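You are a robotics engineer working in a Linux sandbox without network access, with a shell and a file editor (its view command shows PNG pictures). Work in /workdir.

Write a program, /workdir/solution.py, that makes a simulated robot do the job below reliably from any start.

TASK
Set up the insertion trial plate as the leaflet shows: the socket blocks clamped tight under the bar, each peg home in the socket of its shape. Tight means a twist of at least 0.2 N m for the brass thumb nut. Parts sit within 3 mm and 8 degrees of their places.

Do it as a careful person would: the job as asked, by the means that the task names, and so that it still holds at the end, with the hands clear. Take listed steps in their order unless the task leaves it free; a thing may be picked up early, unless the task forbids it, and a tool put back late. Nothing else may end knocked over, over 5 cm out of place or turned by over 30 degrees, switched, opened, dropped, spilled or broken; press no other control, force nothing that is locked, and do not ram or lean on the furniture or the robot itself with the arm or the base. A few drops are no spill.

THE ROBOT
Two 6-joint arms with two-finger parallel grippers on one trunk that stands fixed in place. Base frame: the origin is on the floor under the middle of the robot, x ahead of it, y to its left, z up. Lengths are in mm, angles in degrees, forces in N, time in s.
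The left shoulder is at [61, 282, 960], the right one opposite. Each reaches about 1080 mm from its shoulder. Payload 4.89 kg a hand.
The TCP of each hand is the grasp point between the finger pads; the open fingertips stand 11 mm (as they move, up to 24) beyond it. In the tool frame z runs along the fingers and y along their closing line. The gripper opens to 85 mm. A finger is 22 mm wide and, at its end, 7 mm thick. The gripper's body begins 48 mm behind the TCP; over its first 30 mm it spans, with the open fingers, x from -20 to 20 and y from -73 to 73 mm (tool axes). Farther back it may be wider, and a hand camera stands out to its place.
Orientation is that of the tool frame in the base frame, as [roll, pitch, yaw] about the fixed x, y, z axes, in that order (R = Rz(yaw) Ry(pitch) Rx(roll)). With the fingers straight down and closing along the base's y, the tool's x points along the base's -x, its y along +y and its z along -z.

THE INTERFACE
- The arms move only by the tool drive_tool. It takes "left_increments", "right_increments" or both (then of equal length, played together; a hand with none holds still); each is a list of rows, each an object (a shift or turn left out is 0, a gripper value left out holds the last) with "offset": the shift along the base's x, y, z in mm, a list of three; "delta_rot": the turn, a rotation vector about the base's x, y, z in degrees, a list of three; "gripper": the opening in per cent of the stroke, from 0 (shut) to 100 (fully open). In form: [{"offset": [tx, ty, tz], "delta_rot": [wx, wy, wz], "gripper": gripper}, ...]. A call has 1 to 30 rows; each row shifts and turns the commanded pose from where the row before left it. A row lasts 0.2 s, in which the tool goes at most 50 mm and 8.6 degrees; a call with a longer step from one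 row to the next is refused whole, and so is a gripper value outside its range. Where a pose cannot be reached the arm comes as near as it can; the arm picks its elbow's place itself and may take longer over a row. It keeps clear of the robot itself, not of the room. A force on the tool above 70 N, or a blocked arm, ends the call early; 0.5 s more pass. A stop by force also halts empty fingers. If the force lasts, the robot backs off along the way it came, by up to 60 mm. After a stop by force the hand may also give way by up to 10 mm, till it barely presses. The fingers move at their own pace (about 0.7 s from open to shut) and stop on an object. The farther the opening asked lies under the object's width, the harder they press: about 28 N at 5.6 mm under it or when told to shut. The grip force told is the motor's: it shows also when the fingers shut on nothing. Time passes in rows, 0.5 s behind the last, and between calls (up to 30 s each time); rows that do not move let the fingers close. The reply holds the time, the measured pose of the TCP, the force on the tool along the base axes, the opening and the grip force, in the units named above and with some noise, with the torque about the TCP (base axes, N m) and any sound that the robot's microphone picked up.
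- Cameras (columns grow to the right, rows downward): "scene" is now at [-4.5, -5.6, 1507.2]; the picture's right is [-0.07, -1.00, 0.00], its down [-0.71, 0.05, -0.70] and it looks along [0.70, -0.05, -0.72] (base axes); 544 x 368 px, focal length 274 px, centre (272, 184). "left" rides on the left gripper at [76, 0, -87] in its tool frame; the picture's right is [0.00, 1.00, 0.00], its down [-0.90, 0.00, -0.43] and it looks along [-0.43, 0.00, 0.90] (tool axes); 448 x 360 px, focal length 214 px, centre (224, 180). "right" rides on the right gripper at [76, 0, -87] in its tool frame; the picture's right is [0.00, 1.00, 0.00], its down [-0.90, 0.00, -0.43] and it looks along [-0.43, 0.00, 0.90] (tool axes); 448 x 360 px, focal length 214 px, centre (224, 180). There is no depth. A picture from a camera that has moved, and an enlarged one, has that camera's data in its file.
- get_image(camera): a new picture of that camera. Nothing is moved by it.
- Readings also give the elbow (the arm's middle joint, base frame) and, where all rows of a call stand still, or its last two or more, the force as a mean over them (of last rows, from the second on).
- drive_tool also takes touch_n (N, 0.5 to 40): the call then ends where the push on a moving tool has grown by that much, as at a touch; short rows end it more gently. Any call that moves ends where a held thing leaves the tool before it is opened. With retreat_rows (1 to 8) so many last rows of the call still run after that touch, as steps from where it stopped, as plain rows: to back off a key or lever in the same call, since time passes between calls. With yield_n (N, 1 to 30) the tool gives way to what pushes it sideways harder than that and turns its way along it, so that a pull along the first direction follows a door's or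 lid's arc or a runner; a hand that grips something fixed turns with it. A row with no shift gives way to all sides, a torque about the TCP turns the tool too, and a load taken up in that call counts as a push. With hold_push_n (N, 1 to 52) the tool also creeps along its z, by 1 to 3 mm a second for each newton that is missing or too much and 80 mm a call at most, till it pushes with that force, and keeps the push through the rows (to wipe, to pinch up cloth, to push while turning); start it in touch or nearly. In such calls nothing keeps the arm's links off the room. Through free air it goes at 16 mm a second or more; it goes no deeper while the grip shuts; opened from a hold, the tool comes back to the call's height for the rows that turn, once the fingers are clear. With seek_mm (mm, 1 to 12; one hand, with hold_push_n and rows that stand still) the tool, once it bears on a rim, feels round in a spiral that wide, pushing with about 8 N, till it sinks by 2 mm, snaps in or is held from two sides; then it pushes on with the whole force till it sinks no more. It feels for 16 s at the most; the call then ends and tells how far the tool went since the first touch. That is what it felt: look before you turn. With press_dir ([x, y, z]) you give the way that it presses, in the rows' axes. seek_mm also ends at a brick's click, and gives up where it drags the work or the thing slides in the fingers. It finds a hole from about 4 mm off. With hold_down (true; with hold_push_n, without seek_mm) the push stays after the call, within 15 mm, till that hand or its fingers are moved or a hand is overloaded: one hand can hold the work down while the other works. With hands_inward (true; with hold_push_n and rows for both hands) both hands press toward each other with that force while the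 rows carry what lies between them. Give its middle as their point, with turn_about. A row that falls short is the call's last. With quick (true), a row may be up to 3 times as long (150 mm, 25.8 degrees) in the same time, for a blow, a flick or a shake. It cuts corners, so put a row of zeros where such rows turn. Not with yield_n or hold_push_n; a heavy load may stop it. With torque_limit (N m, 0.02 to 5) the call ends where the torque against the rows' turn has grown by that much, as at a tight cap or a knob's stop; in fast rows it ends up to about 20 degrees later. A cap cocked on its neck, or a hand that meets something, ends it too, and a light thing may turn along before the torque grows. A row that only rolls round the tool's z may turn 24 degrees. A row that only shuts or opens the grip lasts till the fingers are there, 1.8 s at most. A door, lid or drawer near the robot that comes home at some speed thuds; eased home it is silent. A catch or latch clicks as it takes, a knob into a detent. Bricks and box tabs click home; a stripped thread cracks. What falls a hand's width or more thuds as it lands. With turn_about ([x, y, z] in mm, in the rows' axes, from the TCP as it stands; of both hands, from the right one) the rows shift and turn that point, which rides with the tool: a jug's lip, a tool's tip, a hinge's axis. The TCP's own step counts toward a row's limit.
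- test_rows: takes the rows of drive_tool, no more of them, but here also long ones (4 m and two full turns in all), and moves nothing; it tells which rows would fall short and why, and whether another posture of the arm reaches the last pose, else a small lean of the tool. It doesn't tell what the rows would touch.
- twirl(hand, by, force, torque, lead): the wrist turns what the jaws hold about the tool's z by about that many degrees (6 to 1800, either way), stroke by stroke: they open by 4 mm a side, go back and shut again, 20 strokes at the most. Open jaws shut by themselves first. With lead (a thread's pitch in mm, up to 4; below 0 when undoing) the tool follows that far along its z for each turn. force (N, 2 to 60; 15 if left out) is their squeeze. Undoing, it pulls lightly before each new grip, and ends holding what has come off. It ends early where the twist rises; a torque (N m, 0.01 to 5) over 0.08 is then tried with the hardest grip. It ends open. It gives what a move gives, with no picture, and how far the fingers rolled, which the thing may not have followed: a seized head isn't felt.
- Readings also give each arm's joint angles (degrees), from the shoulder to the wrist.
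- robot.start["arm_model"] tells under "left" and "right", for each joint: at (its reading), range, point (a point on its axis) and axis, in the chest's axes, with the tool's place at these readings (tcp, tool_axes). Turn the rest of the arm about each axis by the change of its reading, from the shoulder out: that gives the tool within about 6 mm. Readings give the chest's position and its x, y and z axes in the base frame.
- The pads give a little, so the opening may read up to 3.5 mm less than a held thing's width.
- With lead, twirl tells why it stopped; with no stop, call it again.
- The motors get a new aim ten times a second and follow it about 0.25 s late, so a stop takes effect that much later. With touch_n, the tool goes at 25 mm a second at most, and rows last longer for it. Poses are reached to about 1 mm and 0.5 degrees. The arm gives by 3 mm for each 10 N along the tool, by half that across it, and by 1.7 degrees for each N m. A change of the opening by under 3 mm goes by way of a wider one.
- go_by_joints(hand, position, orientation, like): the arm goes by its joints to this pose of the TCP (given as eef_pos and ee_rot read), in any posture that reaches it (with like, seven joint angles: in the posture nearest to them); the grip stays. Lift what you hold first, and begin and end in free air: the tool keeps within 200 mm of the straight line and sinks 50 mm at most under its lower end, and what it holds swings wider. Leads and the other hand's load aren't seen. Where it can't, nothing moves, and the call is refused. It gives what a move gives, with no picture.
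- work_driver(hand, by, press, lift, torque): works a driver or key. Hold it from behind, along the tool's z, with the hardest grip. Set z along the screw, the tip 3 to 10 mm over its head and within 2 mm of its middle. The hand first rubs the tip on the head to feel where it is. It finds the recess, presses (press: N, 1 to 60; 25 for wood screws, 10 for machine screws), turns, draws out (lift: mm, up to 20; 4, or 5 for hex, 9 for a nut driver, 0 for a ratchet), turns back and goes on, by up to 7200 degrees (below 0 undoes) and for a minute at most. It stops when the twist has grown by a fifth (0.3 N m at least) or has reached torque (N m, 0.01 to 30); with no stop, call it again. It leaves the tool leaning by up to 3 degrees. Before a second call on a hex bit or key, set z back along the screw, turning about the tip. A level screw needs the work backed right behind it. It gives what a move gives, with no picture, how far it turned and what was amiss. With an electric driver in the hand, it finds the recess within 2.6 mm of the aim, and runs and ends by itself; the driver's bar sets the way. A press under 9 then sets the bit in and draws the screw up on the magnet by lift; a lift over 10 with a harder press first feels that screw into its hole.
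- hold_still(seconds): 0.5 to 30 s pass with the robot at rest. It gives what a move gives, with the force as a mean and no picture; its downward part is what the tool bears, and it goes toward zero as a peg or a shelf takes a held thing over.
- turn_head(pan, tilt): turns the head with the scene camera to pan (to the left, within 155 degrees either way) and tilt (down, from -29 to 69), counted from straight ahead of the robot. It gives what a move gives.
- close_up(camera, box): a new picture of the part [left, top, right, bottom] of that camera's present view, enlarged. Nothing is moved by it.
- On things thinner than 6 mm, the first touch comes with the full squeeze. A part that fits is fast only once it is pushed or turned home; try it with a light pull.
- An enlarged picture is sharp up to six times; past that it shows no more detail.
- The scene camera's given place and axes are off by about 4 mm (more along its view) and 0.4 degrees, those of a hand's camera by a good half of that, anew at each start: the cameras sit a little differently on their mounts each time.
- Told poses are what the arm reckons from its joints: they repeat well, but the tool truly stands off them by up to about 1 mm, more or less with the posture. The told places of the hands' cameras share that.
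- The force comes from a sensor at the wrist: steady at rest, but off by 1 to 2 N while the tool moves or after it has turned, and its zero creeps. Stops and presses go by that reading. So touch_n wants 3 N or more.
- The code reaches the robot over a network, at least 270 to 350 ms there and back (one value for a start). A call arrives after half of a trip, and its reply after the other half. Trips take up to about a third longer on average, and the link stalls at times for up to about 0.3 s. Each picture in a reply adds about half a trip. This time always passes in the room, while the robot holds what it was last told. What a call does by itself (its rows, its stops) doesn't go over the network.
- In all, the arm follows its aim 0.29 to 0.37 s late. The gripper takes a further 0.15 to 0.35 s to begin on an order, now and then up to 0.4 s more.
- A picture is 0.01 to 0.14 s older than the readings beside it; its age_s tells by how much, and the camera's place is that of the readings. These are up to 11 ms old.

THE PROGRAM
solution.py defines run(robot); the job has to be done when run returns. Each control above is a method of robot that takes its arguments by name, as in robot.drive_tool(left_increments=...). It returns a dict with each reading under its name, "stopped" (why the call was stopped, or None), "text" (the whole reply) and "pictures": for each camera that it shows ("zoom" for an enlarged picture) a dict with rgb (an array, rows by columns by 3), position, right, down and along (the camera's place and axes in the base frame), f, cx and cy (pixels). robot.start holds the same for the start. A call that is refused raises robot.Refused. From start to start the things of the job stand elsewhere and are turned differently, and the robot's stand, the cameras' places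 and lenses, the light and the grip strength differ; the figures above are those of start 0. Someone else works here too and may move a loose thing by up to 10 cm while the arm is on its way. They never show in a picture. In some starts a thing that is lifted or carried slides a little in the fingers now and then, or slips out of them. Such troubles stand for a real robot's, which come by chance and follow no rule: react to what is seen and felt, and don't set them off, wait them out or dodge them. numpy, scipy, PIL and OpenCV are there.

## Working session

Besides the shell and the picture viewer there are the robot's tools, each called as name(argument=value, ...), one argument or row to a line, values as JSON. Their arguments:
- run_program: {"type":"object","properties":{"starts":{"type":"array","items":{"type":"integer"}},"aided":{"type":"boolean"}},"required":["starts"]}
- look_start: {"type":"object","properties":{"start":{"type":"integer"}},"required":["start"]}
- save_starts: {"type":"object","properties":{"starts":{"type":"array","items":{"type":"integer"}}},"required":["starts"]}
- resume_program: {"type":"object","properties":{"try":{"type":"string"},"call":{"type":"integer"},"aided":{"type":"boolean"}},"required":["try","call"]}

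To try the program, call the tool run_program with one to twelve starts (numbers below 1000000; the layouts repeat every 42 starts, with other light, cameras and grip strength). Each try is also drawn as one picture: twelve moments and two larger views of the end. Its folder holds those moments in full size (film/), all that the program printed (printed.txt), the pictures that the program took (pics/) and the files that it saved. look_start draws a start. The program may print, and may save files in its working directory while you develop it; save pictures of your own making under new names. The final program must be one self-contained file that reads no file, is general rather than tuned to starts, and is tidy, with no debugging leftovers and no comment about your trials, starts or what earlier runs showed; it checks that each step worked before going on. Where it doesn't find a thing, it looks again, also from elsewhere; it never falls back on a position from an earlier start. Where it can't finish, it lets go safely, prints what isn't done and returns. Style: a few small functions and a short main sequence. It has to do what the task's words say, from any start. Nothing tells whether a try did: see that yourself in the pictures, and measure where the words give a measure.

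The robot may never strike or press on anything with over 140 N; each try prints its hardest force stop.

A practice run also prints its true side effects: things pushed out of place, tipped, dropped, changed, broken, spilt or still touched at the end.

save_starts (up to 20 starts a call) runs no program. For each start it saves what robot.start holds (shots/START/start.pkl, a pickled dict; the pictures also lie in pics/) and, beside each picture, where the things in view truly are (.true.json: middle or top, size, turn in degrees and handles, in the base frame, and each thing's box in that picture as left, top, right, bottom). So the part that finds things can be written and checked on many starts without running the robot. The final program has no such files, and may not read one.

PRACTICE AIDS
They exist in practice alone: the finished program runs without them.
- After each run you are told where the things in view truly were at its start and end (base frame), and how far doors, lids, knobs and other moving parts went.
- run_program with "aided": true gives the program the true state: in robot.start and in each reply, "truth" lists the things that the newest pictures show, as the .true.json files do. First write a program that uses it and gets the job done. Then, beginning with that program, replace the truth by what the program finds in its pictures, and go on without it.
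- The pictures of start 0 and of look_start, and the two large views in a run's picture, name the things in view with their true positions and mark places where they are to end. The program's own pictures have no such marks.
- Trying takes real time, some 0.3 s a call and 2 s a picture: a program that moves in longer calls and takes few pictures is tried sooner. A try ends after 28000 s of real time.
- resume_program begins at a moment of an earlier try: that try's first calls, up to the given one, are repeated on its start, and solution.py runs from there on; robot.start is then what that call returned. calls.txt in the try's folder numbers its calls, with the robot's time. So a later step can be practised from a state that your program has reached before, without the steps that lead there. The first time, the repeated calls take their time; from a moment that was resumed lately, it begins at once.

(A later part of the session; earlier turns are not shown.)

```bash
cd /workdir && cat src/b_vision.py src/c_arm.py
```

```text
# ------------------------------------------------------------------ edge matching

DIRECTIONS, FAR = 12, 3000.0


def disc(radius):
    return cv2.getStructuringElement(cv2.MORPH_ELLIPSE, (2 * radius + 1,) * 2)


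class View:
    """A picture and its camera, whose pose has x to the right, y down and z along the view."""

    def __init__(self, picture, camera):
        self.rgb = np.asarray(picture["rgb"], np.float32)
        self.camera, self.focal = camera, picture["f"]
        self.centre = np.array([picture["cx"], picture["cy"]]) - 0.5
        self.size = np.array(self.rgb.shape[1::-1])
        self.clear = np.zeros(self.rgb.shape[:2], np.float32)   # how deep each pixel sees
        self.clear[3:-3, 3:-3] = FAR
        self.smooth = cv2.GaussianBlur(self.rgb, (0, 0), 0.8)
        self.maps = {}

    def project(self, points):
        local = (points - self.camera[:3, 3]) @ self.camera[:3, :3]
        return self.centre + self.focal * local[..., :2] / np.maximum(local[..., 2:], 1)

    def scale(self, points):
        """Pixels to the mm at these points."""
        return self.focal / np.maximum((points - self.camera[:3, 3]) @ self.camera[:3, 2], 1)

    def cover(self, solids, pose):
        """Marks what lies behind these solids as not to be seen."""
        to_solid = inv(pose) @ self.camera
        for solid in solids:
            corners = self.project(apply(pose, solid.corners))
            (x0, y0), (x1, y1) = np.clip([corners.min(0) - 4, corners.max(0) + 5], 0, self.size).astype(int)
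            rays = grid(*(np.arange(a, b) - c for a, b, c in zip((x0, y0), (x1, y1), self.centre)), [self.focal])
            enter, leave = solid.crossing(to_solid[:3, 3], apply(to_solid, rays * FAR / self.focal), skin=-0.5)
            patch = self.clear[y0:y1, x0:x1].T
            patch[:] = np.minimum(patch, np.where(enter < leave, enter * FAR + 2, FAR).reshape(patch.shape))

    def lookup(self, points):
        """The rows and columns at which these points appear, and whether they are in plain view."""
        cols, rows = np.clip(self.project(points) + 0.5, 0, self.size - 1).astype(int).T
        return rows, cols, self.focal / self.scale(points) < self.clear[rows, cols]

    def edge_map(self, slack):
        """For each direction, how surely (0 to 1) a sharp edge lies within slack pixels."""
        if slack in self.maps:
            return self.maps[slack]
        if slack:
            maps = [cv2.blur(cv2.dilate(layer, disc(slack)), (slack | 1,) * 2) for layer in self.edge_map(0)]
        else:
            detail = cv2.GaussianBlur(self.rgb, (0, 0), 1.0) - cv2.GaussianBlur(self.rgb, (0, 0), 4.0)
            gx, gy = (cv2.Sobel(detail, cv2.CV_32F, *order) / 8 for order in ((1, 0), (0, 1)))
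            xx, xy, yy = (cv2.GaussianBlur((a * b).sum(2), (0, 0), 1.0) for a, b in ((gx, gx), (gx, gy), (gy, gy)))
            self.noise = max(float(np.percentile(np.sqrt(xx + yy), 35)), 0.15)
            maps = []
            for angle in np.arange(DIRECTIONS) * np.pi / DIRECTIONS:
                c, s = float(np.cos(angle)), float(np.sin(angle))
                across = np.maximum(c * c * xx + 2 * c * s * xy + s * s * yy, 0)
                strength = np.sqrt(across) - 1.7 * np.sqrt(np.maximum(xx + yy - across, 0))
                strength = np.maximum(strength, 0)
                maps.append(strength / (strength + 1.5 * self.noise))
        self.maps[slack] = np.array(maps)
        return self.maps[slack]


def visible_edges(shape, pose, view):
    """The model's edge points that face the camera, and their normals in the picture."""
    eye = apply(inv(pose), view.camera[:3, 3])
    edges = shape.edges
    a, b = (((eye - edges[:, :3]) * edges[:, k:k + 3]).sum(1) > 0 for k in (6, 9))
    edges = edges[np.where(edges[:, 12] > 0, a != b, a | b)]
    for solid in shape.solids:
        enter, leave = solid.crossing(edges[:, :3], eye, skin=0.5)
        edges = edges[enter >= leave]
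    points = apply(pose, edges[:, :3])
    along = (view.project(points + edges[:, 3:6] @ pose[:3, :3].T) - view.project(points))
    plain = np.linalg.norm(along, axis=1) > 0.2 * view.scale(points)
    return points[plain], unit(along[plain, ::-1] * [1, -1])


def scores(shape, views, pose, shifts, slack):
    """For each shift of the pose, the share of the model's edges that the views show."""
    total, count = np.zeros((2, len(shifts)))
    for view in views:
        points, normals = visible_edges(shape, pose, view)
        if slack > 0.5 and len(points) > 120:
            points, normals = (a[::len(a) // 120 + 1] for a in (points, normals))
        if not len(points):
            continue
        layers = np.round(np.arctan2(normals[:, 1], normals[:, 0]) / np.pi * DIRECTIONS).astype(int) % DIRECTIONS
        maps = view.edge_map(int(min(round(slack * np.median(view.scale(points))), 9)))
        width, height = view.size.tolist()
        lens = view.camera[:3, :3] @ np.array([[view.focal, 0, 0], [0, view.focal, 0], [*view.centre + 0.5, 1]])
        start, moves = np.float32((points - view.camera[:3, 3]) @ lens).T, np.float32(shifts @ lens).T
        for begin in range(0, len(shifts), 256):
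            some = slice(begin, begin + 256)
            u, v, depth = start[:, None] + moves[:, some, None]
            pixels = (np.clip(v / depth, 0, height - 1).astype(np.int32) * width
                      + np.clip(u / depth, 0, width - 1).astype(np.int32))
            seen = abs(depth) < view.clear.take(pixels)
            total[some] += (maps.take(pixels + np.int32(layers * height * width)) * seen).sum(1)
            count[some] += seen.sum(1)
    return total / (count + 10)


def search(shape, views, poses, shifts, slack):
    """The best shift of each of these poses, as (score, pose), best first."""
    found = []
    for pose in poses:
        result = scores(shape, views, pose, shifts, slack)
        found.append((result.max(), shift(shifts[result.argmax()]) @ pose))
    return sorted(found, key=first, reverse=True)


def nearest_edges(view, pixels, normals, reach):
    """How far along the normals the clearest near edge lies, in pixels, and how clear it is."""
    steps = span(reach + 1.5, 0.5)
    profile = 0
    for aside in (-1.2, 0, 1.2):
        at = pixels[:, None] + normals[:, None] * steps[:, None] + aside * normals[:, None, ::-1] * [1, -1]
        profile += cv2.remap(view.smooth, *at.astype(np.float32).transpose(2, 0, 1), cv2.INTER_LINEAR) / 3
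    slope = np.linalg.norm(profile[:, 2:] - profile[:, :-2], axis=2)
    before, here, after, steps = slope[:, :-2], slope[:, 1:-1], slope[:, 2:], steps[2:-2]
    view.edge_map(0)
    clear = (here ** 2 / (here ** 2 + (5 * view.noise) ** 2)) * (here > before) * (here >= after)
    best = np.arange(len(pixels)), (clear * np.exp(-(steps / reach) ** 2)).argmax(1)
    bend = np.minimum(before[best] - 2 * here[best] + after[best], -1e-6)
    return steps[best[1]] + np.clip(0.25 * (before[best] - after[best]) / bend, -0.5, 0.5), clear[best]


def refine(shape, views, pose, axes, doubt):
    """Least squares fit to the nearest edges. doubt tells how far the pose is likely to be
    off, in mm along and in degrees about the axes of the frame axes."""
    moved, doubt = np.zeros(6), np.array(doubt, float)
    origin, basis = axes[:3, 3], axes[:3, :3]
    for reach in (0.8, 0.6, 0.45, 0.35, 0.35):
        normal, pull = np.diag(doubt ** -2), -moved / doubt ** 2
        for view in views:
            points, normals = visible_edges(shape, pose, view)
            seen = view.lookup(points)[2]
            if not seen.any():
                continue
            points, normals = points[seen], normals[seen]
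            pixels, scale = view.project(points), np.median(view.scale(points))
            reach_px = max(reach * scale, 1.2)
            offsets, clear = nearest_edges(view, pixels, normals, reach_px)
            motions = [*basis.T] + [np.cross(np.radians(axis), points - origin) for axis in basis.T]
            slopes = np.column_stack([((view.project(points + 0.01 * motion) - pixels) * normals).sum(1) * 100
                                      for motion in motions])
            weights = clear / (1 + (2 * offsets / reach_px) ** 2) / (0.7 ** 2 + (0.15 * scale) ** 2)
            normal += slopes.T @ (slopes * weights[:, None])
            pull += slopes.T @ (offsets * weights)
        step = np.linalg.solve(normal, pull)
        moved += step
        pose = shift(basis @ step[:3]) @ turn_about(pose, basis @ step[3:], origin)
    return pose


def match(shape, views, pose):
    """By how much the views show more of the model's edges at this pose than beside it."""
    aside = max(4, 14 / views[0].scale(pose[:3, 3]))
    beside = np.array([[*spot, 0] for radius in (aside, 2 * aside) for spot in circle(0, 0, radius, 8)])
    result = scores(shape, views, pose, np.vstack([np.zeros(3), beside]), 0)
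    return result[0] - np.median(result[1:])


def fit(shape, views, pose, axes, leeway):
    """Fits a thing that lies within leeway of pose: mm along and degrees about the axes of
    the frame axes. Returns (match, pose)."""
    leeway, origin, basis = np.array(leeway, float), axes[:3, 3], axes[:3, :3]
    step = min(np.degrees(0.6 / np.linalg.norm(apply(pose, shape.corners) - origin, axis=1).max()), 2.5)
    shifts = grid(*(span(most, 0.7) for most in leeway[:3]))
    found = []
    for angles in grid(*(span(most, step) for most in leeway[3:])):
        turned = turn_about(pose, basis @ angles, origin)
        far = ((shifts / leeway[:3]) ** 2).sum(1) + ((angles / leeway[3:]) ** 2).sum()
        result = scores(shape, views, turned, shifts @ basis.T, 0.3) - 0.02 * far
        found.append((result.max(), shift(basis @ shifts[result.argmax()]) @ turned))
    pose = refine(shape, views, max(found, key=first)[1], axes, np.minimum(leeway / 2, 2))
    return match(shape, views, pose), pose


def settle(shape, views, pose):
    """Fits a thing at rest that is within 2 mm of pose. Returns (match, pose)."""
    yaw = min(np.degrees(2.2 / shape.radius(pose)), 8) if shape.symmetry(pose) < 9 else 0.1
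    return fit(shape, views, pose, shift(shape.middle(pose)), (2.2, 2.2, 0.1, 0.15, 0.15, yaw))


def find(shape, views, spots, attitudes):
    """Looks for a thing that rests on one of these spots, in one of these attitudes and
    turned any way about the vertical. Returns (match, pose)."""
    found, centre = [], spots.mean(0)
    for attitude in attitudes:
        rest = shape.resting(attitude)
        alike = shape.symmetry(attitude)
        yaws = np.arange(0, 360 / alike, min(np.degrees(2.2 / shape.radius(rest)), 8)) if alike < 9 else [0]
        found += search(shape, views, [shift(centre) @ turn(yaw * Z) @ rest for yaw in yaws], spots - centre, 1.2)
    distinct = []
    for _, pose in sorted(found, key=first, reverse=True)[:30]:
        if len(distinct) < 4 and all(angle_between(pose, other) > 15 for other in distinct):
            distinct.append(pose)
    return max((settle(shape, views, pose) for pose in distinct), key=first)


MOUNT = shift(75.9, 0, -87) @ turn(-25.5 * Y) @ turn(90 * Z)


def told_camera(picture):
    camera = shift(picture["position"])
    axes = np.column_stack([picture["right"], picture["down"], picture["along"]])
    camera[:3, :3] = Rotation.from_matrix(axes).as_matrix()
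    return camera


def fit_mount(pictures):
    """The hand camera's true pose in the tool frame, from pictures of the open fingers."""
    views = [View(picture, MOUNT) for picture in pictures]
    coarse = grid(span(8, 0.8), span(8, 0.8), span(15, 1.0)) @ MOUNT[:3, :3].T
    pose = search(PADS, views, [np.eye(4)], coarse, 0.5)[0][1]
    pose = search(PADS, views, [pose], grid(span(1, 0.25), span(1, 0.25), span(2, 0.4)) @ MOUNT[:3, :3].T, 0)[0][1]
    pose = refine(PADS, views, pose, np.eye(4), (2, 2, 2, 0.25, 0.25, 0.25))
    return match(PADS, views, pose), inv(pose) @ MOUNT


# ------------------------------------------------------------------ the arms

HANDS = ("left", "right")
SIDE = {"left": 1, "right": -1}
ARM_LENGTH, WRIST_LIMIT, STROKE = 812.0, 168.0, 85.0
TRAVEL_Z = TABLE_Z + 92     # nothing on the table but the leaflet reaches this high
STILL = [{}, {}]


class Mishap(Exception):
    """A step didn't work; it may be tried anew."""


def shoulder(hand):
    return np.array([60.0, 420 * SIDE[hand], 960])


def posture(hand, tools):
    """For tool poses: the distance from shoulder to wrist, the wrist's height,
    the heading of the arm, and the angle of its last joint."""
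    across, along = tools[..., :3, 0], tools[..., :3, 2]
    pivot = tools[..., :3, 3] - 242 * along - shoulder(hand)
    distance = np.maximum(np.linalg.norm(pivot[..., :2], axis=-1), 140)
    heading = np.arctan2(pivot[..., 1], pivot[..., 0]) + SIDE[hand] * np.arcsin(133 / distance)
    ahead = np.stack([np.cos(heading), np.sin(heading), 0 * heading], -1)
    link = unit(np.cross(along, np.cross(Z, ahead)))
    wrist = pivot - 100 * link
    twist = np.arctan2((np.cross(link, across) * along).sum(-1), -(across * link).sum(-1))
    length = np.hypot((wrist * ahead).sum(-1), wrist[..., 2])
    return length, shoulder(hand)[2] + wrist[..., 2], np.degrees(heading), np.degrees(twist)


def reachable(hand, tools):
    length, height, _, twist = posture(hand, tools)
    return (length > 300) & (length < ARM_LENGTH) & (height > TABLE_Z + 135) & (abs(twist) < WRIST_LIMIT)


def lean_of(tool):
    """The level rotation vector that leans a tool which points straight down into this one."""
    axis = np.cross(-Z, tool[:3, 2])
    return unit(axis) * np.degrees(np.arctan2(np.linalg.norm(axis), -tool[2, 2]))


def yaw_of(hand, tool):
    """The tool's turn about the vertical, counted the way round that its last joint goes."""
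    upright = turn(-lean_of(tool)) @ tool
    yaw = np.degrees(np.arctan2(-upright[1, 0], -upright[0, 0]))
    expected = sum(posture(hand, tool)[2:])
    return expected + (yaw - expected + 180) % 360 - 180


def tool_pose(position, lean=(0, 0, 0), yaw=0):
    return shift(position) @ turn(lean) @ turn(yaw * Z) @ turn(180 * Y)


def poses_between(hand, start, end, step):
    """Poses along a straight line, turning the way that keeps the last joint in its range."""
    a, b = (np.concatenate([pose[:3, 3], lean_of(pose), [yaw_of(hand, pose)]]) for pose in (start, end))
    angle = np.linalg.norm((b - a)[3:5]) + abs(b[6] - a[6])
    count = int(max(np.linalg.norm((b - a)[:3]) / step, angle / 8) + 1)
    return [tool_pose(s[:3], s[3:6], s[6]) for s in np.linspace(a, b, count + 1)]


def viewpoint(hand, point, height=TRAVEL_Z + 15):
    """A tool pose at this height from which the open hand's camera sees the point, or None."""
    outward = unit((point - shoulder(hand)) * [1, 1, 0])
    for lean in (0, 10, 20, 30):
        tool = tool_pose([0, 0, height], lean * np.cross(outward, Z))
        eye, ray = apply(tool, MOUNT[:3, 3]), tool[:3, :3] @ [-0.36, 0, 1]
        tool = shift(point - eye - ray * (point[2] - eye[2]) / ray[2]) @ tool
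        if reachable(hand, tool):
            return tool
    return None


def zoom(robot, camera, whole, point, radius):
    """An enlarged part of the whole view of this camera that shows at least radius around the point."""
    extent = whole.size * np.clip(radius * whole.scale(point) / whole.size[1], 1 / 12, 1 / 2)
    centre = np.clip(whole.project(point), extent, whole.size - extent)
    box = np.round([*(centre - extent), *(centre + extent)]).astype(int).tolist()
    return robot.close_up(camera=camera, box=box)["pictures"]["zoom"]


class Arm:
    def __init__(self, robot, hand):
        self.robot, self.hand = robot, hand
        self.mount = MOUNT
        self.load = self.load_pose = self.load_width = None     # the held part; its pose in the tool frame
        self.lens = robot.start["pictures"][hand]
        self.note(robot.start)

    def note(self, reply):
        self.tool = shift(reply[self.hand + "_eef_pos"])
        self.tool[:3, :3] = Rotation.from_euler("xyz", reply[self.hand + "_ee_rot"], degrees=True).as_matrix()
        self.opening = reply[self.hand + "_opening"]
        self.force = np.array(reply[self.hand + "_force"])
        return reply.get("stopped")

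    def drive(self, rows, **options):
        """Plays rows of drive_tool. Returns why they were stopped, or None."""
        for begin in range(0, len(rows), 30):
            stopped = self.note(self.robot.drive_tool(**{self.hand + "_increments": rows[begin:begin + 30]}, **options))
            if stopped:
                return stopped
        return None

    def move(self, waypoints, step=45.0, **options):
        rows = []
        for start, end in zip([self.tool] + waypoints, waypoints):
            poses = poses_between(self.hand, start, end, step)
            rows += [{"offset": (b[:3, 3] - a[:3, 3]).tolist(), "delta_rot": rotvec_between(a, b).tolist()}
                     for a, b in zip(poses, poses[1:])]
        return self.drive(rows + STILL, **options)

    def set_opening(self, opening):
        self.drive([{"gripper": float(np.clip(100 * opening / STROKE, 0, 100))}])

    def twirl(self, by, torque):
        """Turns the nut between the fingers. Returns how far, and whether the torque was reached."""
        reply = self.robot.twirl(hand=self.hand, by=float(by), torque=torque, lead=THREAD_PITCH)
        stopped = self.note(reply) or ""
        if stopped and "twist" not in stopped and "too hard" not in stopped:
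            raise Mishap(f"the {self.hand} hand was stopped: {stopped}")
        return reply["fingers rolled"], "torque asked for" in stopped

    @property
    def solids(self):
        return hand_solids(self.opening, fingertip(self.opening))

    def outline(self):
        """The corners of the hand and of what it holds, in the tool frame."""
        corners = [solid.corners for solid in self.solids]
        return np.vstack(corners + ([apply(self.load_pose, self.load.shape.corners)] if self.load else []))

    def picture(self, point, radius):
        picture = zoom(self.robot, self.hand, View(self.lens, self.tool @ self.mount), point, radius)
        self.tool = told_camera(picture) @ inv(MOUNT)
        return picture

    def look(self, point, radius, things):
        """A view of what lies within radius of the point, but not behind the hand or these things."""
        picture = self.picture(point, radius)
        view = View(picture, self.tool @ self.mount)
        view.cover(self.solids[:-3], self.tool)
        for thing in things:
            view.cover(thing.shape.solids, thing.pose)
        return view

    def calibrate(self):
        """Finds the camera's true place on the hand from the open fingers."""
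        pictures = [self.picture(apply(self.tool, [5, 47 * side, -8]), 22) for side in (-1, 1)]
        score, mount = fit_mount(pictures)
        if score > 0.3:
            self.mount = mount
        return score > 0.3
```

```bash
cd /workdir && cat src/d_bench.py src/e_plan.py
```

```text
# ------------------------------------------------------------------ the bench

TABLE_X, TABLE_Y = (556, 1100), (-720, 640)
PAINTS = {  # hue, saturation and brightness (that of the mat is 1), each from, to
    "red": ((340, 370), (0.5, 1), (0.2, 9)),
    "orange": ((10, 32), (0.55, 1), (0.2, 9)),
    "brass": ((28, 64), (0.33, 1), (0.2, 9)),
    "yellow": ((32, 62), (0.55, 1), (0.3, 9)),
    "green": ((105, 170), (0.42, 1), (0.12, 9)),
    "purple": ((238, 305), (0.38, 1), (0.2, 9)),
    "black": ((0, 360), (0, 0.6), (0, 0.36)),
}
GOOD_MATCH = 0.25


@dataclass(eq=False)
class Thing:
    name: str
    shape: Shape
    paint: str = None           # the steel pegs have none
    seat: "Thing" = None        # what it is fitted to
    place: np.ndarray = None    # its pose there, in the frame of the seat
    depth: float = 0.0          # how far above its place it first meets the seat
    thread: float = 0.0         # how much of that way it has to be screwed down
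    pose: np.ndarray = None     # where it is, if that is known
    last: np.ndarray = None     # where it was last seen or let go, once it has been lost

    @property
    def goal(self):
        return self.seat.pose @ self.place

    @property
    def middle(self):
        return self.shape.middle(self.pose)

    @property
    def upright(self):
        return max((self.pose @ twin)[2, 2] for twin in self.shape.twins) > 0.98

    @property
    def home(self):
        if self.pose is None or self.seat.pose is None:
            return False
        return self.is_near(raised(self.goal, np.clip(self.pose[2, 3] - self.goal[2, 3], 0, self.thread)), 3, 8)

    def is_near(self, pose, distance, angle):
        pose = self.shape.nearest_twin(pose, self.pose)
        return (np.linalg.norm(self.shape.middle(pose) - self.middle) < distance
                and angle_between(pose, self.pose) < angle + 15 * (self.shape is NUT))

    def lose(self):
        self.pose, self.last = None, self.last if self.pose is None else self.pose

    def distance(self, points):
        local = apply(inv(self.pose), points)
        return np.min([solid.distance(local) for solid in self.shape.solids], 0)


class Bench:
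    """The two arms, and what is known of the things on the table."""

    def __init__(self, robot):
        self.robot = robot
        self.arms = {hand: Arm(robot, hand) for hand in HANDS}
        self.plate, self.holder = Thing("plate", PLATE), Thing("peg holder", HOLDER, "orange")
        self.leaflet = Thing("leaflet", LEAFLET)
        self.blocks = [Thing(f"{colour} block", BLOCKS[colour], colour, self.plate,
                             shift(POCKET_X - 11, y, -POCKET_DEPTH) @ turn(-90 * Z), POCKET_DEPTH)
                       for (colour, _), y in zip(LEAFLET_ORDER, POCKET_YS)]
        level = TONGUE_HEIGHT - POCKET_DEPTH
        self.bar = Thing("bar", BAR, "black", self.plate, shift(STUD_X, 0, level) @ turn(90 * Z), STUD_HEIGHT - level)
        level += BAR_HEIGHT
        self.nuts = [Thing(f"{hand} nut", NUT, "brass", self.plate, shift(STUD_X, y, level), STUD_HEIGHT - level,
                           THREAD_START) for hand, y in zip(HANDS, STUD_YS)]
        self.clamped = False
        self.pegs = [Thing(f"{name} peg", PEGS[name], None, block, shift(0, 0, BLOCK_HEIGHT - SOCKET_DEPTH), SOCKET_DEPTH)
                     for (_, name), block in zip(LEAFLET_ORDER, self.blocks)]
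        self.parts = self.blocks + [self.bar] + self.nuts + self.pegs

    def known(self, *but):
        things = [self.plate, self.holder, self.leaflet] + self.parts
        return [thing for thing in things if thing.pose is not None and thing not in but]

    def spots_around(self, point, radius, step=2):
        """Points near this one on which a thing may stand: on the table, the plate or the holder."""
        spots = grid(point[0] + span(radius, step), point[1] + span(radius, step), [TABLE_Z])
        if self.plate.pose is not None:
            x, y, _ = apply(inv(self.plate.pose), spots).T
            pocket = (abs(x - POCKET_X) < 31) & (abs(y[:, None] - POCKET_YS).min(1) < 20)
            spots[:, 2] += (self.plate.distance(spots + Z) < 0) * (PLATE_HEIGHT - POCKET_DEPTH * pocket)
        if self.holder.pose is not None:
            spots[:, 2] += (self.holder.distance(spots + 9 * Z) < -5) * 4
        return spots

    def aloft(self, arm, tool):
        """The pose over this one at which the hand and its load pass above the things."""
        outline = arm.outline()
        tool = raised(tool, max(0, TRAVEL_Z - apply(tool, outline)[:, 2].min()))
        inward = unit((shoulder(arm.hand) - tool[:3, 3]) * [1, 1, 0])
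        for _ in range(40):
            if self.leaflet.pose is not None and self.leaflet.distance(apply(tool, outline)).min() < 1:
                tool = shift(-3 * X) @ tool
            elif posture(arm.hand, tool)[0] > ARM_LENGTH:
                tool = shift(3 * inward) @ tool
            else:
                break
        return tool

    def travel(self, arm, target):
        """Straight up out of the things, and then to above the target."""
        start = self.aloft(arm, arm.tool)
        rise = [raised(arm.tool, min(start[2, 3] - arm.tool[2, 3], 40))]
        path = poses_between(arm.hand, start, self.aloft(arm, target), 42)
        stopped = arm.move(rise + [self.aloft(arm, pose) for pose in path], 49)
        if stopped:
            raise Mishap(f"the {arm.hand} arm was stopped: {stopped}")

    def park(self, hand):
        rest = tool_pose([430, 590 * SIDE[hand], 1020])
        if np.linalg.norm((self.arms[hand].tool - rest)[:3, 3]) > 20:
            self.travel(self.arms[hand], rest)

    def go_over(self, hand, target):
        """Parks the other arm and takes this one, with open fingers, to above the target."""
        self.park(HANDS[hand == HANDS[0]])
        arm = self.arms[hand]
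        self.travel(arm, target)
        if arm.opening < STROKE - 3:
            arm.set_opening(STROKE)
        return arm

    def view_of(self, point, radius, height=TRAVEL_Z + 15):
        """A view of the point from the hand on its side, or None if that can't get there."""
        hand = HANDS[int(point[1] < 0)]
        tool = viewpoint(hand, point, height)
        return None if tool is None else self.go_over(hand, tool).look(point, radius, self.known(self.plate))


# ------------------------------------------------------------------ finding things


def head_views(bench):
    for hand in HANDS:
        bench.park(hand)
    bench.robot.turn_head(pan=0, tilt=44)
    whole = bench.robot.get_image(camera="scene")["pictures"]["scene"]
    centres = [np.array([775, y, TABLE_Z + 20]) for y in (380, -40, -460)]
    pictures = [zoom(bench.robot, "scene", View(whole, told_camera(whole)), at, 205) for at in centres]
    return [View(picture, told_camera(picture)) for picture in pictures]


def hand_views(bench):
    centres = [np.array([x, y, TABLE_Z]) for y in (450, 150, -150, -450) for x in (680, 900)]
    return [view for view in (bench.view_of(at, 190, TABLE_Z + 260) for at in centres) if view]


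def table_map(views, xs, ys, z):
    """The table seen from above, as hue, saturation and brightness (the usual one is 1)."""
    points = grid(xs, ys, [z])
    rgb = np.full((len(points), 3), np.nan, np.float32)
    for view in views:
        rows, cols, seen = view.lookup(points)
        rgb[seen] = view.smooth[rows[seen], cols[seen]]
    rgb[np.isnan(rgb[:, 0])] = np.nanmedian(rgb, 0)
    hsv = cv2.cvtColor(rgb.reshape(len(xs), len(ys), 3), cv2.COLOR_RGB2HSV)
    hsv[..., 2] /= np.median(hsv[..., 2])
    return points.reshape(hsv.shape), hsv


def blobs(points, mask):
    """The points of each connected patch of the mask."""
    mask = cv2.morphologyEx(mask.astype(np.uint8), cv2.MORPH_CLOSE, np.ones((3, 3)))
    count, labels = cv2.connectedComponents(cv2.morphologyEx(mask, cv2.MORPH_OPEN, np.ones((3, 3))))
    return [points[labels == label] for label in range(1, count)]


def find_plate(bench, views):
    """Also shifts the views so that they agree with the hand's close look at the plate."""
    middle = shift(850, 0, TABLE_Z + PLATE_HEIGHT)
    poses = [middle @ turn(yaw * Z) for yaw in span(15, 1.5)]
    rough = search(PLATE, views, poses, grid(span(150, 4), span(300, 4), [0]), 2.5)[0][1]
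    close = bench.view_of(rough[:3, 3], 150)
    if close:
        poses = [rough @ turn(yaw * Z) for yaw in span(2.5, 0.5)]
        pose = search(PLATE, [close], poses, grid(span(26, 2), span(26, 2), [0]), 1.2)[0][1]
        score, pose = settle(PLATE, [close], pose)
        if score > GOOD_MATCH:
            bench.plate.pose = pose
            for view in views:
                view.camera = shift((pose - rough)[:3, 3]) @ view.camera


def find_leaflet(bench, views):
    """Its foot is the near side of the big white patch; from there it leans back."""
    points, hsv = table_map(views, np.arange(880, 1300, 3), np.arange(*TABLE_Y, 3), TABLE_Z)
    white = (hsv[..., 1] < 0.3) & (hsv[..., 2] > 0.82 * np.percentile(hsv[..., 2], 96))
    behind = bench.plate.distance(points + [-20, 0, 6]) > 0
    patches = [patch for patch in blobs(points, white & behind) if np.ptp(patch[:, 1]) > 100 and len(patch) > 300]
    if patches:
        hull = cv2.convexHull(np.vstack(patches)[:, :2].astype(np.float32))
        outline = cv2.approxPolyDP(hull, 8, True)[:, 0].astype(float)
        sides = np.roll(outline, -1, 0) - outline
        near = sides[:, 1].argmin()
        foot = [*outline[near] + sides[near] / 2, TABLE_Z]
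        bench.leaflet.pose = frame(foot, unit(np.append(-sides[near], 0)), Z) @ turn(25 * Y)


def painted_spots(views, thing):
    """Where the views show patches of the thing's colour, those of about its size first."""
    points, hsv = table_map(views, np.arange(*TABLE_X, 2), np.arange(*TABLE_Y, 2), TABLE_Z + 12)
    (low, high), *others = PAINTS[thing.paint]
    mask = (hsv[..., 0] - low) % 360 <= high - low
    for channel, (low, high) in enumerate(others, 1):
        mask &= (hsv[..., channel] >= low) & (hsv[..., channel] <= high)
    length, width, height = np.ptp(thing.shape.solids[0].corners, axis=0)
    area = max(length, width) * (min(length, width) + height)
    sized = [(abs(np.log(4 * len(patch) / area)), patch.mean(0)) for patch in blobs(points, mask)]
    return [spot for misfit, spot in sorted(sized, key=first) if misfit < 1.5]


def peg_spots(bench, views):
    """Where the views show something like a standing peg, the clearest first."""
    found = []
    for y in range(*TABLE_Y, 150):
        spots = bench.spots_around([830, y + 75], 273, 3).reshape(183, 183, 3)[:, 60:-60]
        centre = spots.mean((0, 1))
        result = scores(ANY_PEG, views, shift(centre), (spots - centre).reshape(-1, 3), 2).reshape(spots.shape[:2])
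        peaks = (result == maximum_filter(result, 11)) & (result > 0.3)
        peaks[:, :6] = peaks[:, -7:] = False
        found += zip(result[peaks], spots[peaks] + PEG_LENGTH / 2 * Z)
    return [spot for _, spot in sorted(found, key=first, reverse=True)]


def unclaimed(bench, spots, things):
    """Those spots at which no other known thing is."""
    others = [other for other in bench.known(bench.plate, bench.holder, *things)]
    return [spot for spot in spots if all(other.distance(spot) > (14 if things[0].paint is None else 3) for other in others)]


def inspect(bench, things, spot):
    """Takes a close look at the spot. Returns (match, thing, pose) for the best of these things."""
    size = max(thing.shape.radius(np.eye(4)) for thing in things)
    view = bench.view_of(spot, min(size + 42, 170))
    if view is None:
        return 0, things[0], None
    spots = bench.spots_around(spot, 20 + size / 10)
    found = [(*find(thing.shape, [view], spots, [np.eye(4)] + thing.shape.fallen * (thing.last is not None)), thing)
             for thing in things]
    score, pose, thing = max(found, key=first)
    return score, thing, pose


def find_painted(bench, views, thing):
    for spot in unclaimed(bench, painted_spots(views, thing), [thing])[:4]:
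        score, _, pose = inspect(bench, [thing], spot)
        if score > GOOD_MATCH:
            thing.pose = pose
            return


def find_pegs(bench, views):
    """Each missing peg is taken to be where it matches best, and better than the other pegs."""
    best = {peg: 0 for peg in bench.pegs if peg.pose is None}
    spots = unclaimed(bench, peg_spots(bench, views), list(best))[:len(best) + 6]
    for spot in spots:
        score, peg, pose = inspect(bench, list(best), spot)
        if score > max(best[peg], GOOD_MATCH):
            best[peg], peg.pose = score, pose
        if min(best.values()) > 1.6 * GOOD_MATCH:
            return


def look_where_last(bench, thing):
    view = bench.view_of(thing.shape.middle(thing.last), min(thing.shape.radius(thing.last) + 42, 170))
    score, pose = settle(thing.shape, [view], thing.last) if view else (0, None)
    if score > GOOD_MATCH:
        thing.pose = pose


def survey(bench):
    """Finds the things whose places aren't known: where they last were, else from the head, else from the hands."""
    lost = [part for part in bench.parts if part.pose is None and part.last is not None]
    for part in sorted(lost, key=lambda part: part.last[1, 3]):
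        look_where_last(bench, part)
    for take_views in (head_views, hand_views):
        if all(thing.pose is not None for thing in [bench.plate] + bench.parts):
            return
        views = take_views(bench)
        if bench.plate.pose is None:
            find_plate(bench, views)
        if bench.plate.pose is None:
            continue
        if bench.leaflet.pose is None:
            find_leaflet(bench, views)
        for thing in bench.blocks + [bench.bar, bench.holder] + bench.nuts:
            if thing.pose is None:
                find_painted(bench, views, thing)
        if any(peg.pose is None for peg in bench.pegs):
            find_pegs(bench, views)


# ------------------------------------------------------------------ choosing grasps

MOVE_COST = 10.0    # of one more picking up and putting down
MARGINS = {1: np.inf, 2: 3.0, 3: 1.0, 5: 0.6, 9: 0.4}   # the cost of the hand coming nearer than so many mm
# The cost of holding a grip's point so far from the fingertips and so far off their middle.
HOLDS = {(10, 0): 0.0, (4, 0): 0.9, (0, 0): 2.5}
CORNER_HOLDS = {(depth, side * aside): cost for side in (1, -1)
                for depth, aside, cost in ((4, 6, 1.5), (2, 6, 2.0), (2, 8, 2.5), (0, 3.5, 3.0))}


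@dataclass(eq=False)
class Grasp:
    tool: np.ndarray    # in the part's frame
    width: float
    cost: float = 0.0

    @cached_property
    def corners(self):
        solids = hand_solids(self.width + 2 * GAP, fingertip(self.width))
        return apply(self.tool, np.vstack([solid.corners for solid in solids]))


@cache
def grasps_of(shape, upright):
    """Each grip of the shape, either way round, at each tilt and hold; more of them for a fallen part."""
    grips, holds = (shape.grips, HOLDS) if upright else (shape.grips + shape.rough_grips, HOLDS | CORNER_HOLDS)
    tilts = np.array([4, 8, 12, *range(17, 180, 7)])
    grasps = {}
    for (point, closing, width), side, tilt in product(grips, (1, -1), [0, *tilts, *-tilts, 180]):
        axes = frame(point, side * closing, apply(turn(tilt * closing), -Z))
        for (depth, aside), cost in holds.items():
            tool = axes @ shift(aside, 0, depth - fingertip(width))
            points = apply(tool, hand_points(width))
            if all(solid.distance(points[abs(points).max(1) < 170]).min() > 1.5 for solid in shape.solids):
                for twin in shape.twins:
                    grasps[tuple(np.round(twin @ tool, 1).flat)] = Grasp(twin @ tool, width, cost)
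    return list(grasps.values())


class Relief:
    """The height of the things on the table, in cells of 1 mm."""
    CORNER, SIZE = np.array([400, -900]), np.array([900, 1800])

    def __init__(self, things):
        self.heights = np.zeros(self.SIZE, np.float32)
        for thing in things:
            for solid in thing.shape.solids:
                cells = self.cells(apply(thing.pose, solid.corners))
                (x0, y0), (x1, y1) = cells.min(0), cells.max(0) + 1
                feet = grid(np.arange(x0, x1), np.arange(y0, y1), [TABLE_Z]) + [*self.CORNER, 0]
                enter, leave = solid.crossing(*(apply(inv(thing.pose), feet + z * Z) for z in (0, 500)))
                patch = self.heights[x0:x1, y0:y1]
                patch[:] = np.maximum(patch, ((TABLE_Z + 500 * leave) * (enter < leave)).reshape(patch.shape))
        self.padded = {margin: cv2.dilate(self.heights, disc(margin)) + margin for margin in MARGINS}

    def cells(self, points):
        return np.clip(points[..., :2] - self.CORNER + 0.5, 0, self.SIZE - 1).astype(int)

    def cost(self, tool, width):
        """The cost of the hand coming as near to the things as it does at this pose."""
        points = apply(tool, hand_points(width))
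        cells = self.cells(points) @ [self.SIZE[1], 1]
        return sum(cost for margin, cost in MARGINS.items() if (points[:, 2] < self.padded[margin].take(cells)).any())

    def stopovers(self, shape, attitudes):
        """Poses on free parts of the table in which a part can be put down for a while."""
        room = cv2.distanceTransform(np.uint8(self.heights == 0), cv2.DIST_L2, 5) - shape.radius(np.eye(4))
        spots = grid(np.arange(620, 801, 20), span(440, 20), [TABLE_Z])
        room = room[tuple(self.cells(spots).T)]
        worth = np.where(room > 15, np.minimum(room, 70) - abs(spots - [680, 0, TABLE_Z]).sum(1) / 10, -np.inf)
        poses = []
        for _ in range(6):
            if np.isfinite(worth.max()):
                spot = spots[worth.argmax()]
                poses += [shift(spot + 3 * Z * (attitude[2, 2] < 0.5)) @ turn(yaw * Z) @ shape.resting(attitude)
                          for attitude in attitudes for yaw in range(0, 360, 30)]
                worth[np.linalg.norm(spots - spot, axis=1) < 90] = -np.inf
        return poses


def grasp_costs(grasps, poses):
    """The cost of each grasp at each pose of a part, for each hand, if nothing else were on the table."""
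    held, corners = np.array([grasp.tool for grasp in grasps]), np.array([grasp.corners for grasp in grasps])

    @cache
    def attitude_costs(*up):
        _, closing, along = (up[:3] @ held[:, :3, :3]).T
        lean, gap = np.degrees(np.arccos(np.clip(-along, -1, 1))), (corners @ up[:3]).min(1) + up[3] - TABLE_Z
        cost = sum(np.where(gap < margin, cost, 0) for margin, cost in MARGINS.items()) + lean ** 2 / 250
        return np.where((lean < 56) & (abs(closing) < 0.1), cost + [grasp.cost for grasp in grasps], np.inf)

    costs = np.array([attitude_costs(*pose[2].round(3)) for pose in poses])[..., None].repeat(2, -1)
    for pose, row in zip(poses, costs):
        some = np.isfinite(row[:, 0])
        for side, hand in enumerate(HANDS):
            tools = pose @ held[some]
            length, _, _, twist = posture(hand, raised(tools, 40))
            strain = (twist / 120) ** 2 + np.maximum(length - 795, 0) / 10
            row[some, side] += np.where(reachable(hand, tools) & (length < ARM_LENGTH), strain, np.inf)
    return costs


def cheapest_route(costs, ends):
    """The cheapest chain of moves from pose 0, as (grasp, pose) indices, given the cost of
    each grasp at each pose and that of ending at each pose."""
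    to_go, stages = ends, []
    for _ in range(4):
        onward = costs + to_go[:, None]
        through = costs + onward.min(0) + MOVE_COST
        stages.append((through.argmin(1), onward.argmin(0)))
        to_go = np.minimum(ends, through.min(1))
    route, pose = [], 0
    for best_grasp, best_pose in reversed(stages if np.isfinite(to_go[0]) else []):
        if not np.isfinite(ends[pose]):
            route.append((best_grasp[pose], best_pose[best_grasp[pose]]))
            pose = route[-1][1]
    return route


def plan_move(bench, part, goals):
    """The next move on the part's way to one of the goals, as (hand, grasp, pose, whether
    that is a goal), or None. A part is put down on the way if one grasp can't do it all."""
    relief, grasps = Relief(bench.known(part)), grasps_of(part.shape, part.upright)
    poses = [part.pose] + goals + relief.stopovers(part.shape, [np.eye(4)] if part.upright else part.shape.fallen)
    ends = np.full(len(poses), np.inf)
    ends[1:1 + len(goals)] = [angle_between(part.pose, goal) / 90 for goal in goals]
    costs, checked = grasp_costs(grasps, poses), set()
    useful = np.flatnonzero(np.isfinite(costs).any((0, 2)))
    costs, grasps = costs[:, useful], [grasps[k] for k in useful]
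    while grasps and (route := cheapest_route(costs.reshape(len(poses), -1), ends)):
        unchecked = {0, *(index for _, index in route)} - checked
        if not unchecked:
            (grasp, hand), index = divmod(route[0][0], 2), route[0][1]
            return HANDS[hand], grasps[grasp], poses[index], len(route) == 1
        for index in unchecked:
            for k in np.flatnonzero(np.isfinite(costs[index]).any(1)):
                costs[index, k] += relief.cost(poses[index] @ grasps[k].tool, grasps[k].width)
        checked |= unchecked
    return None
```

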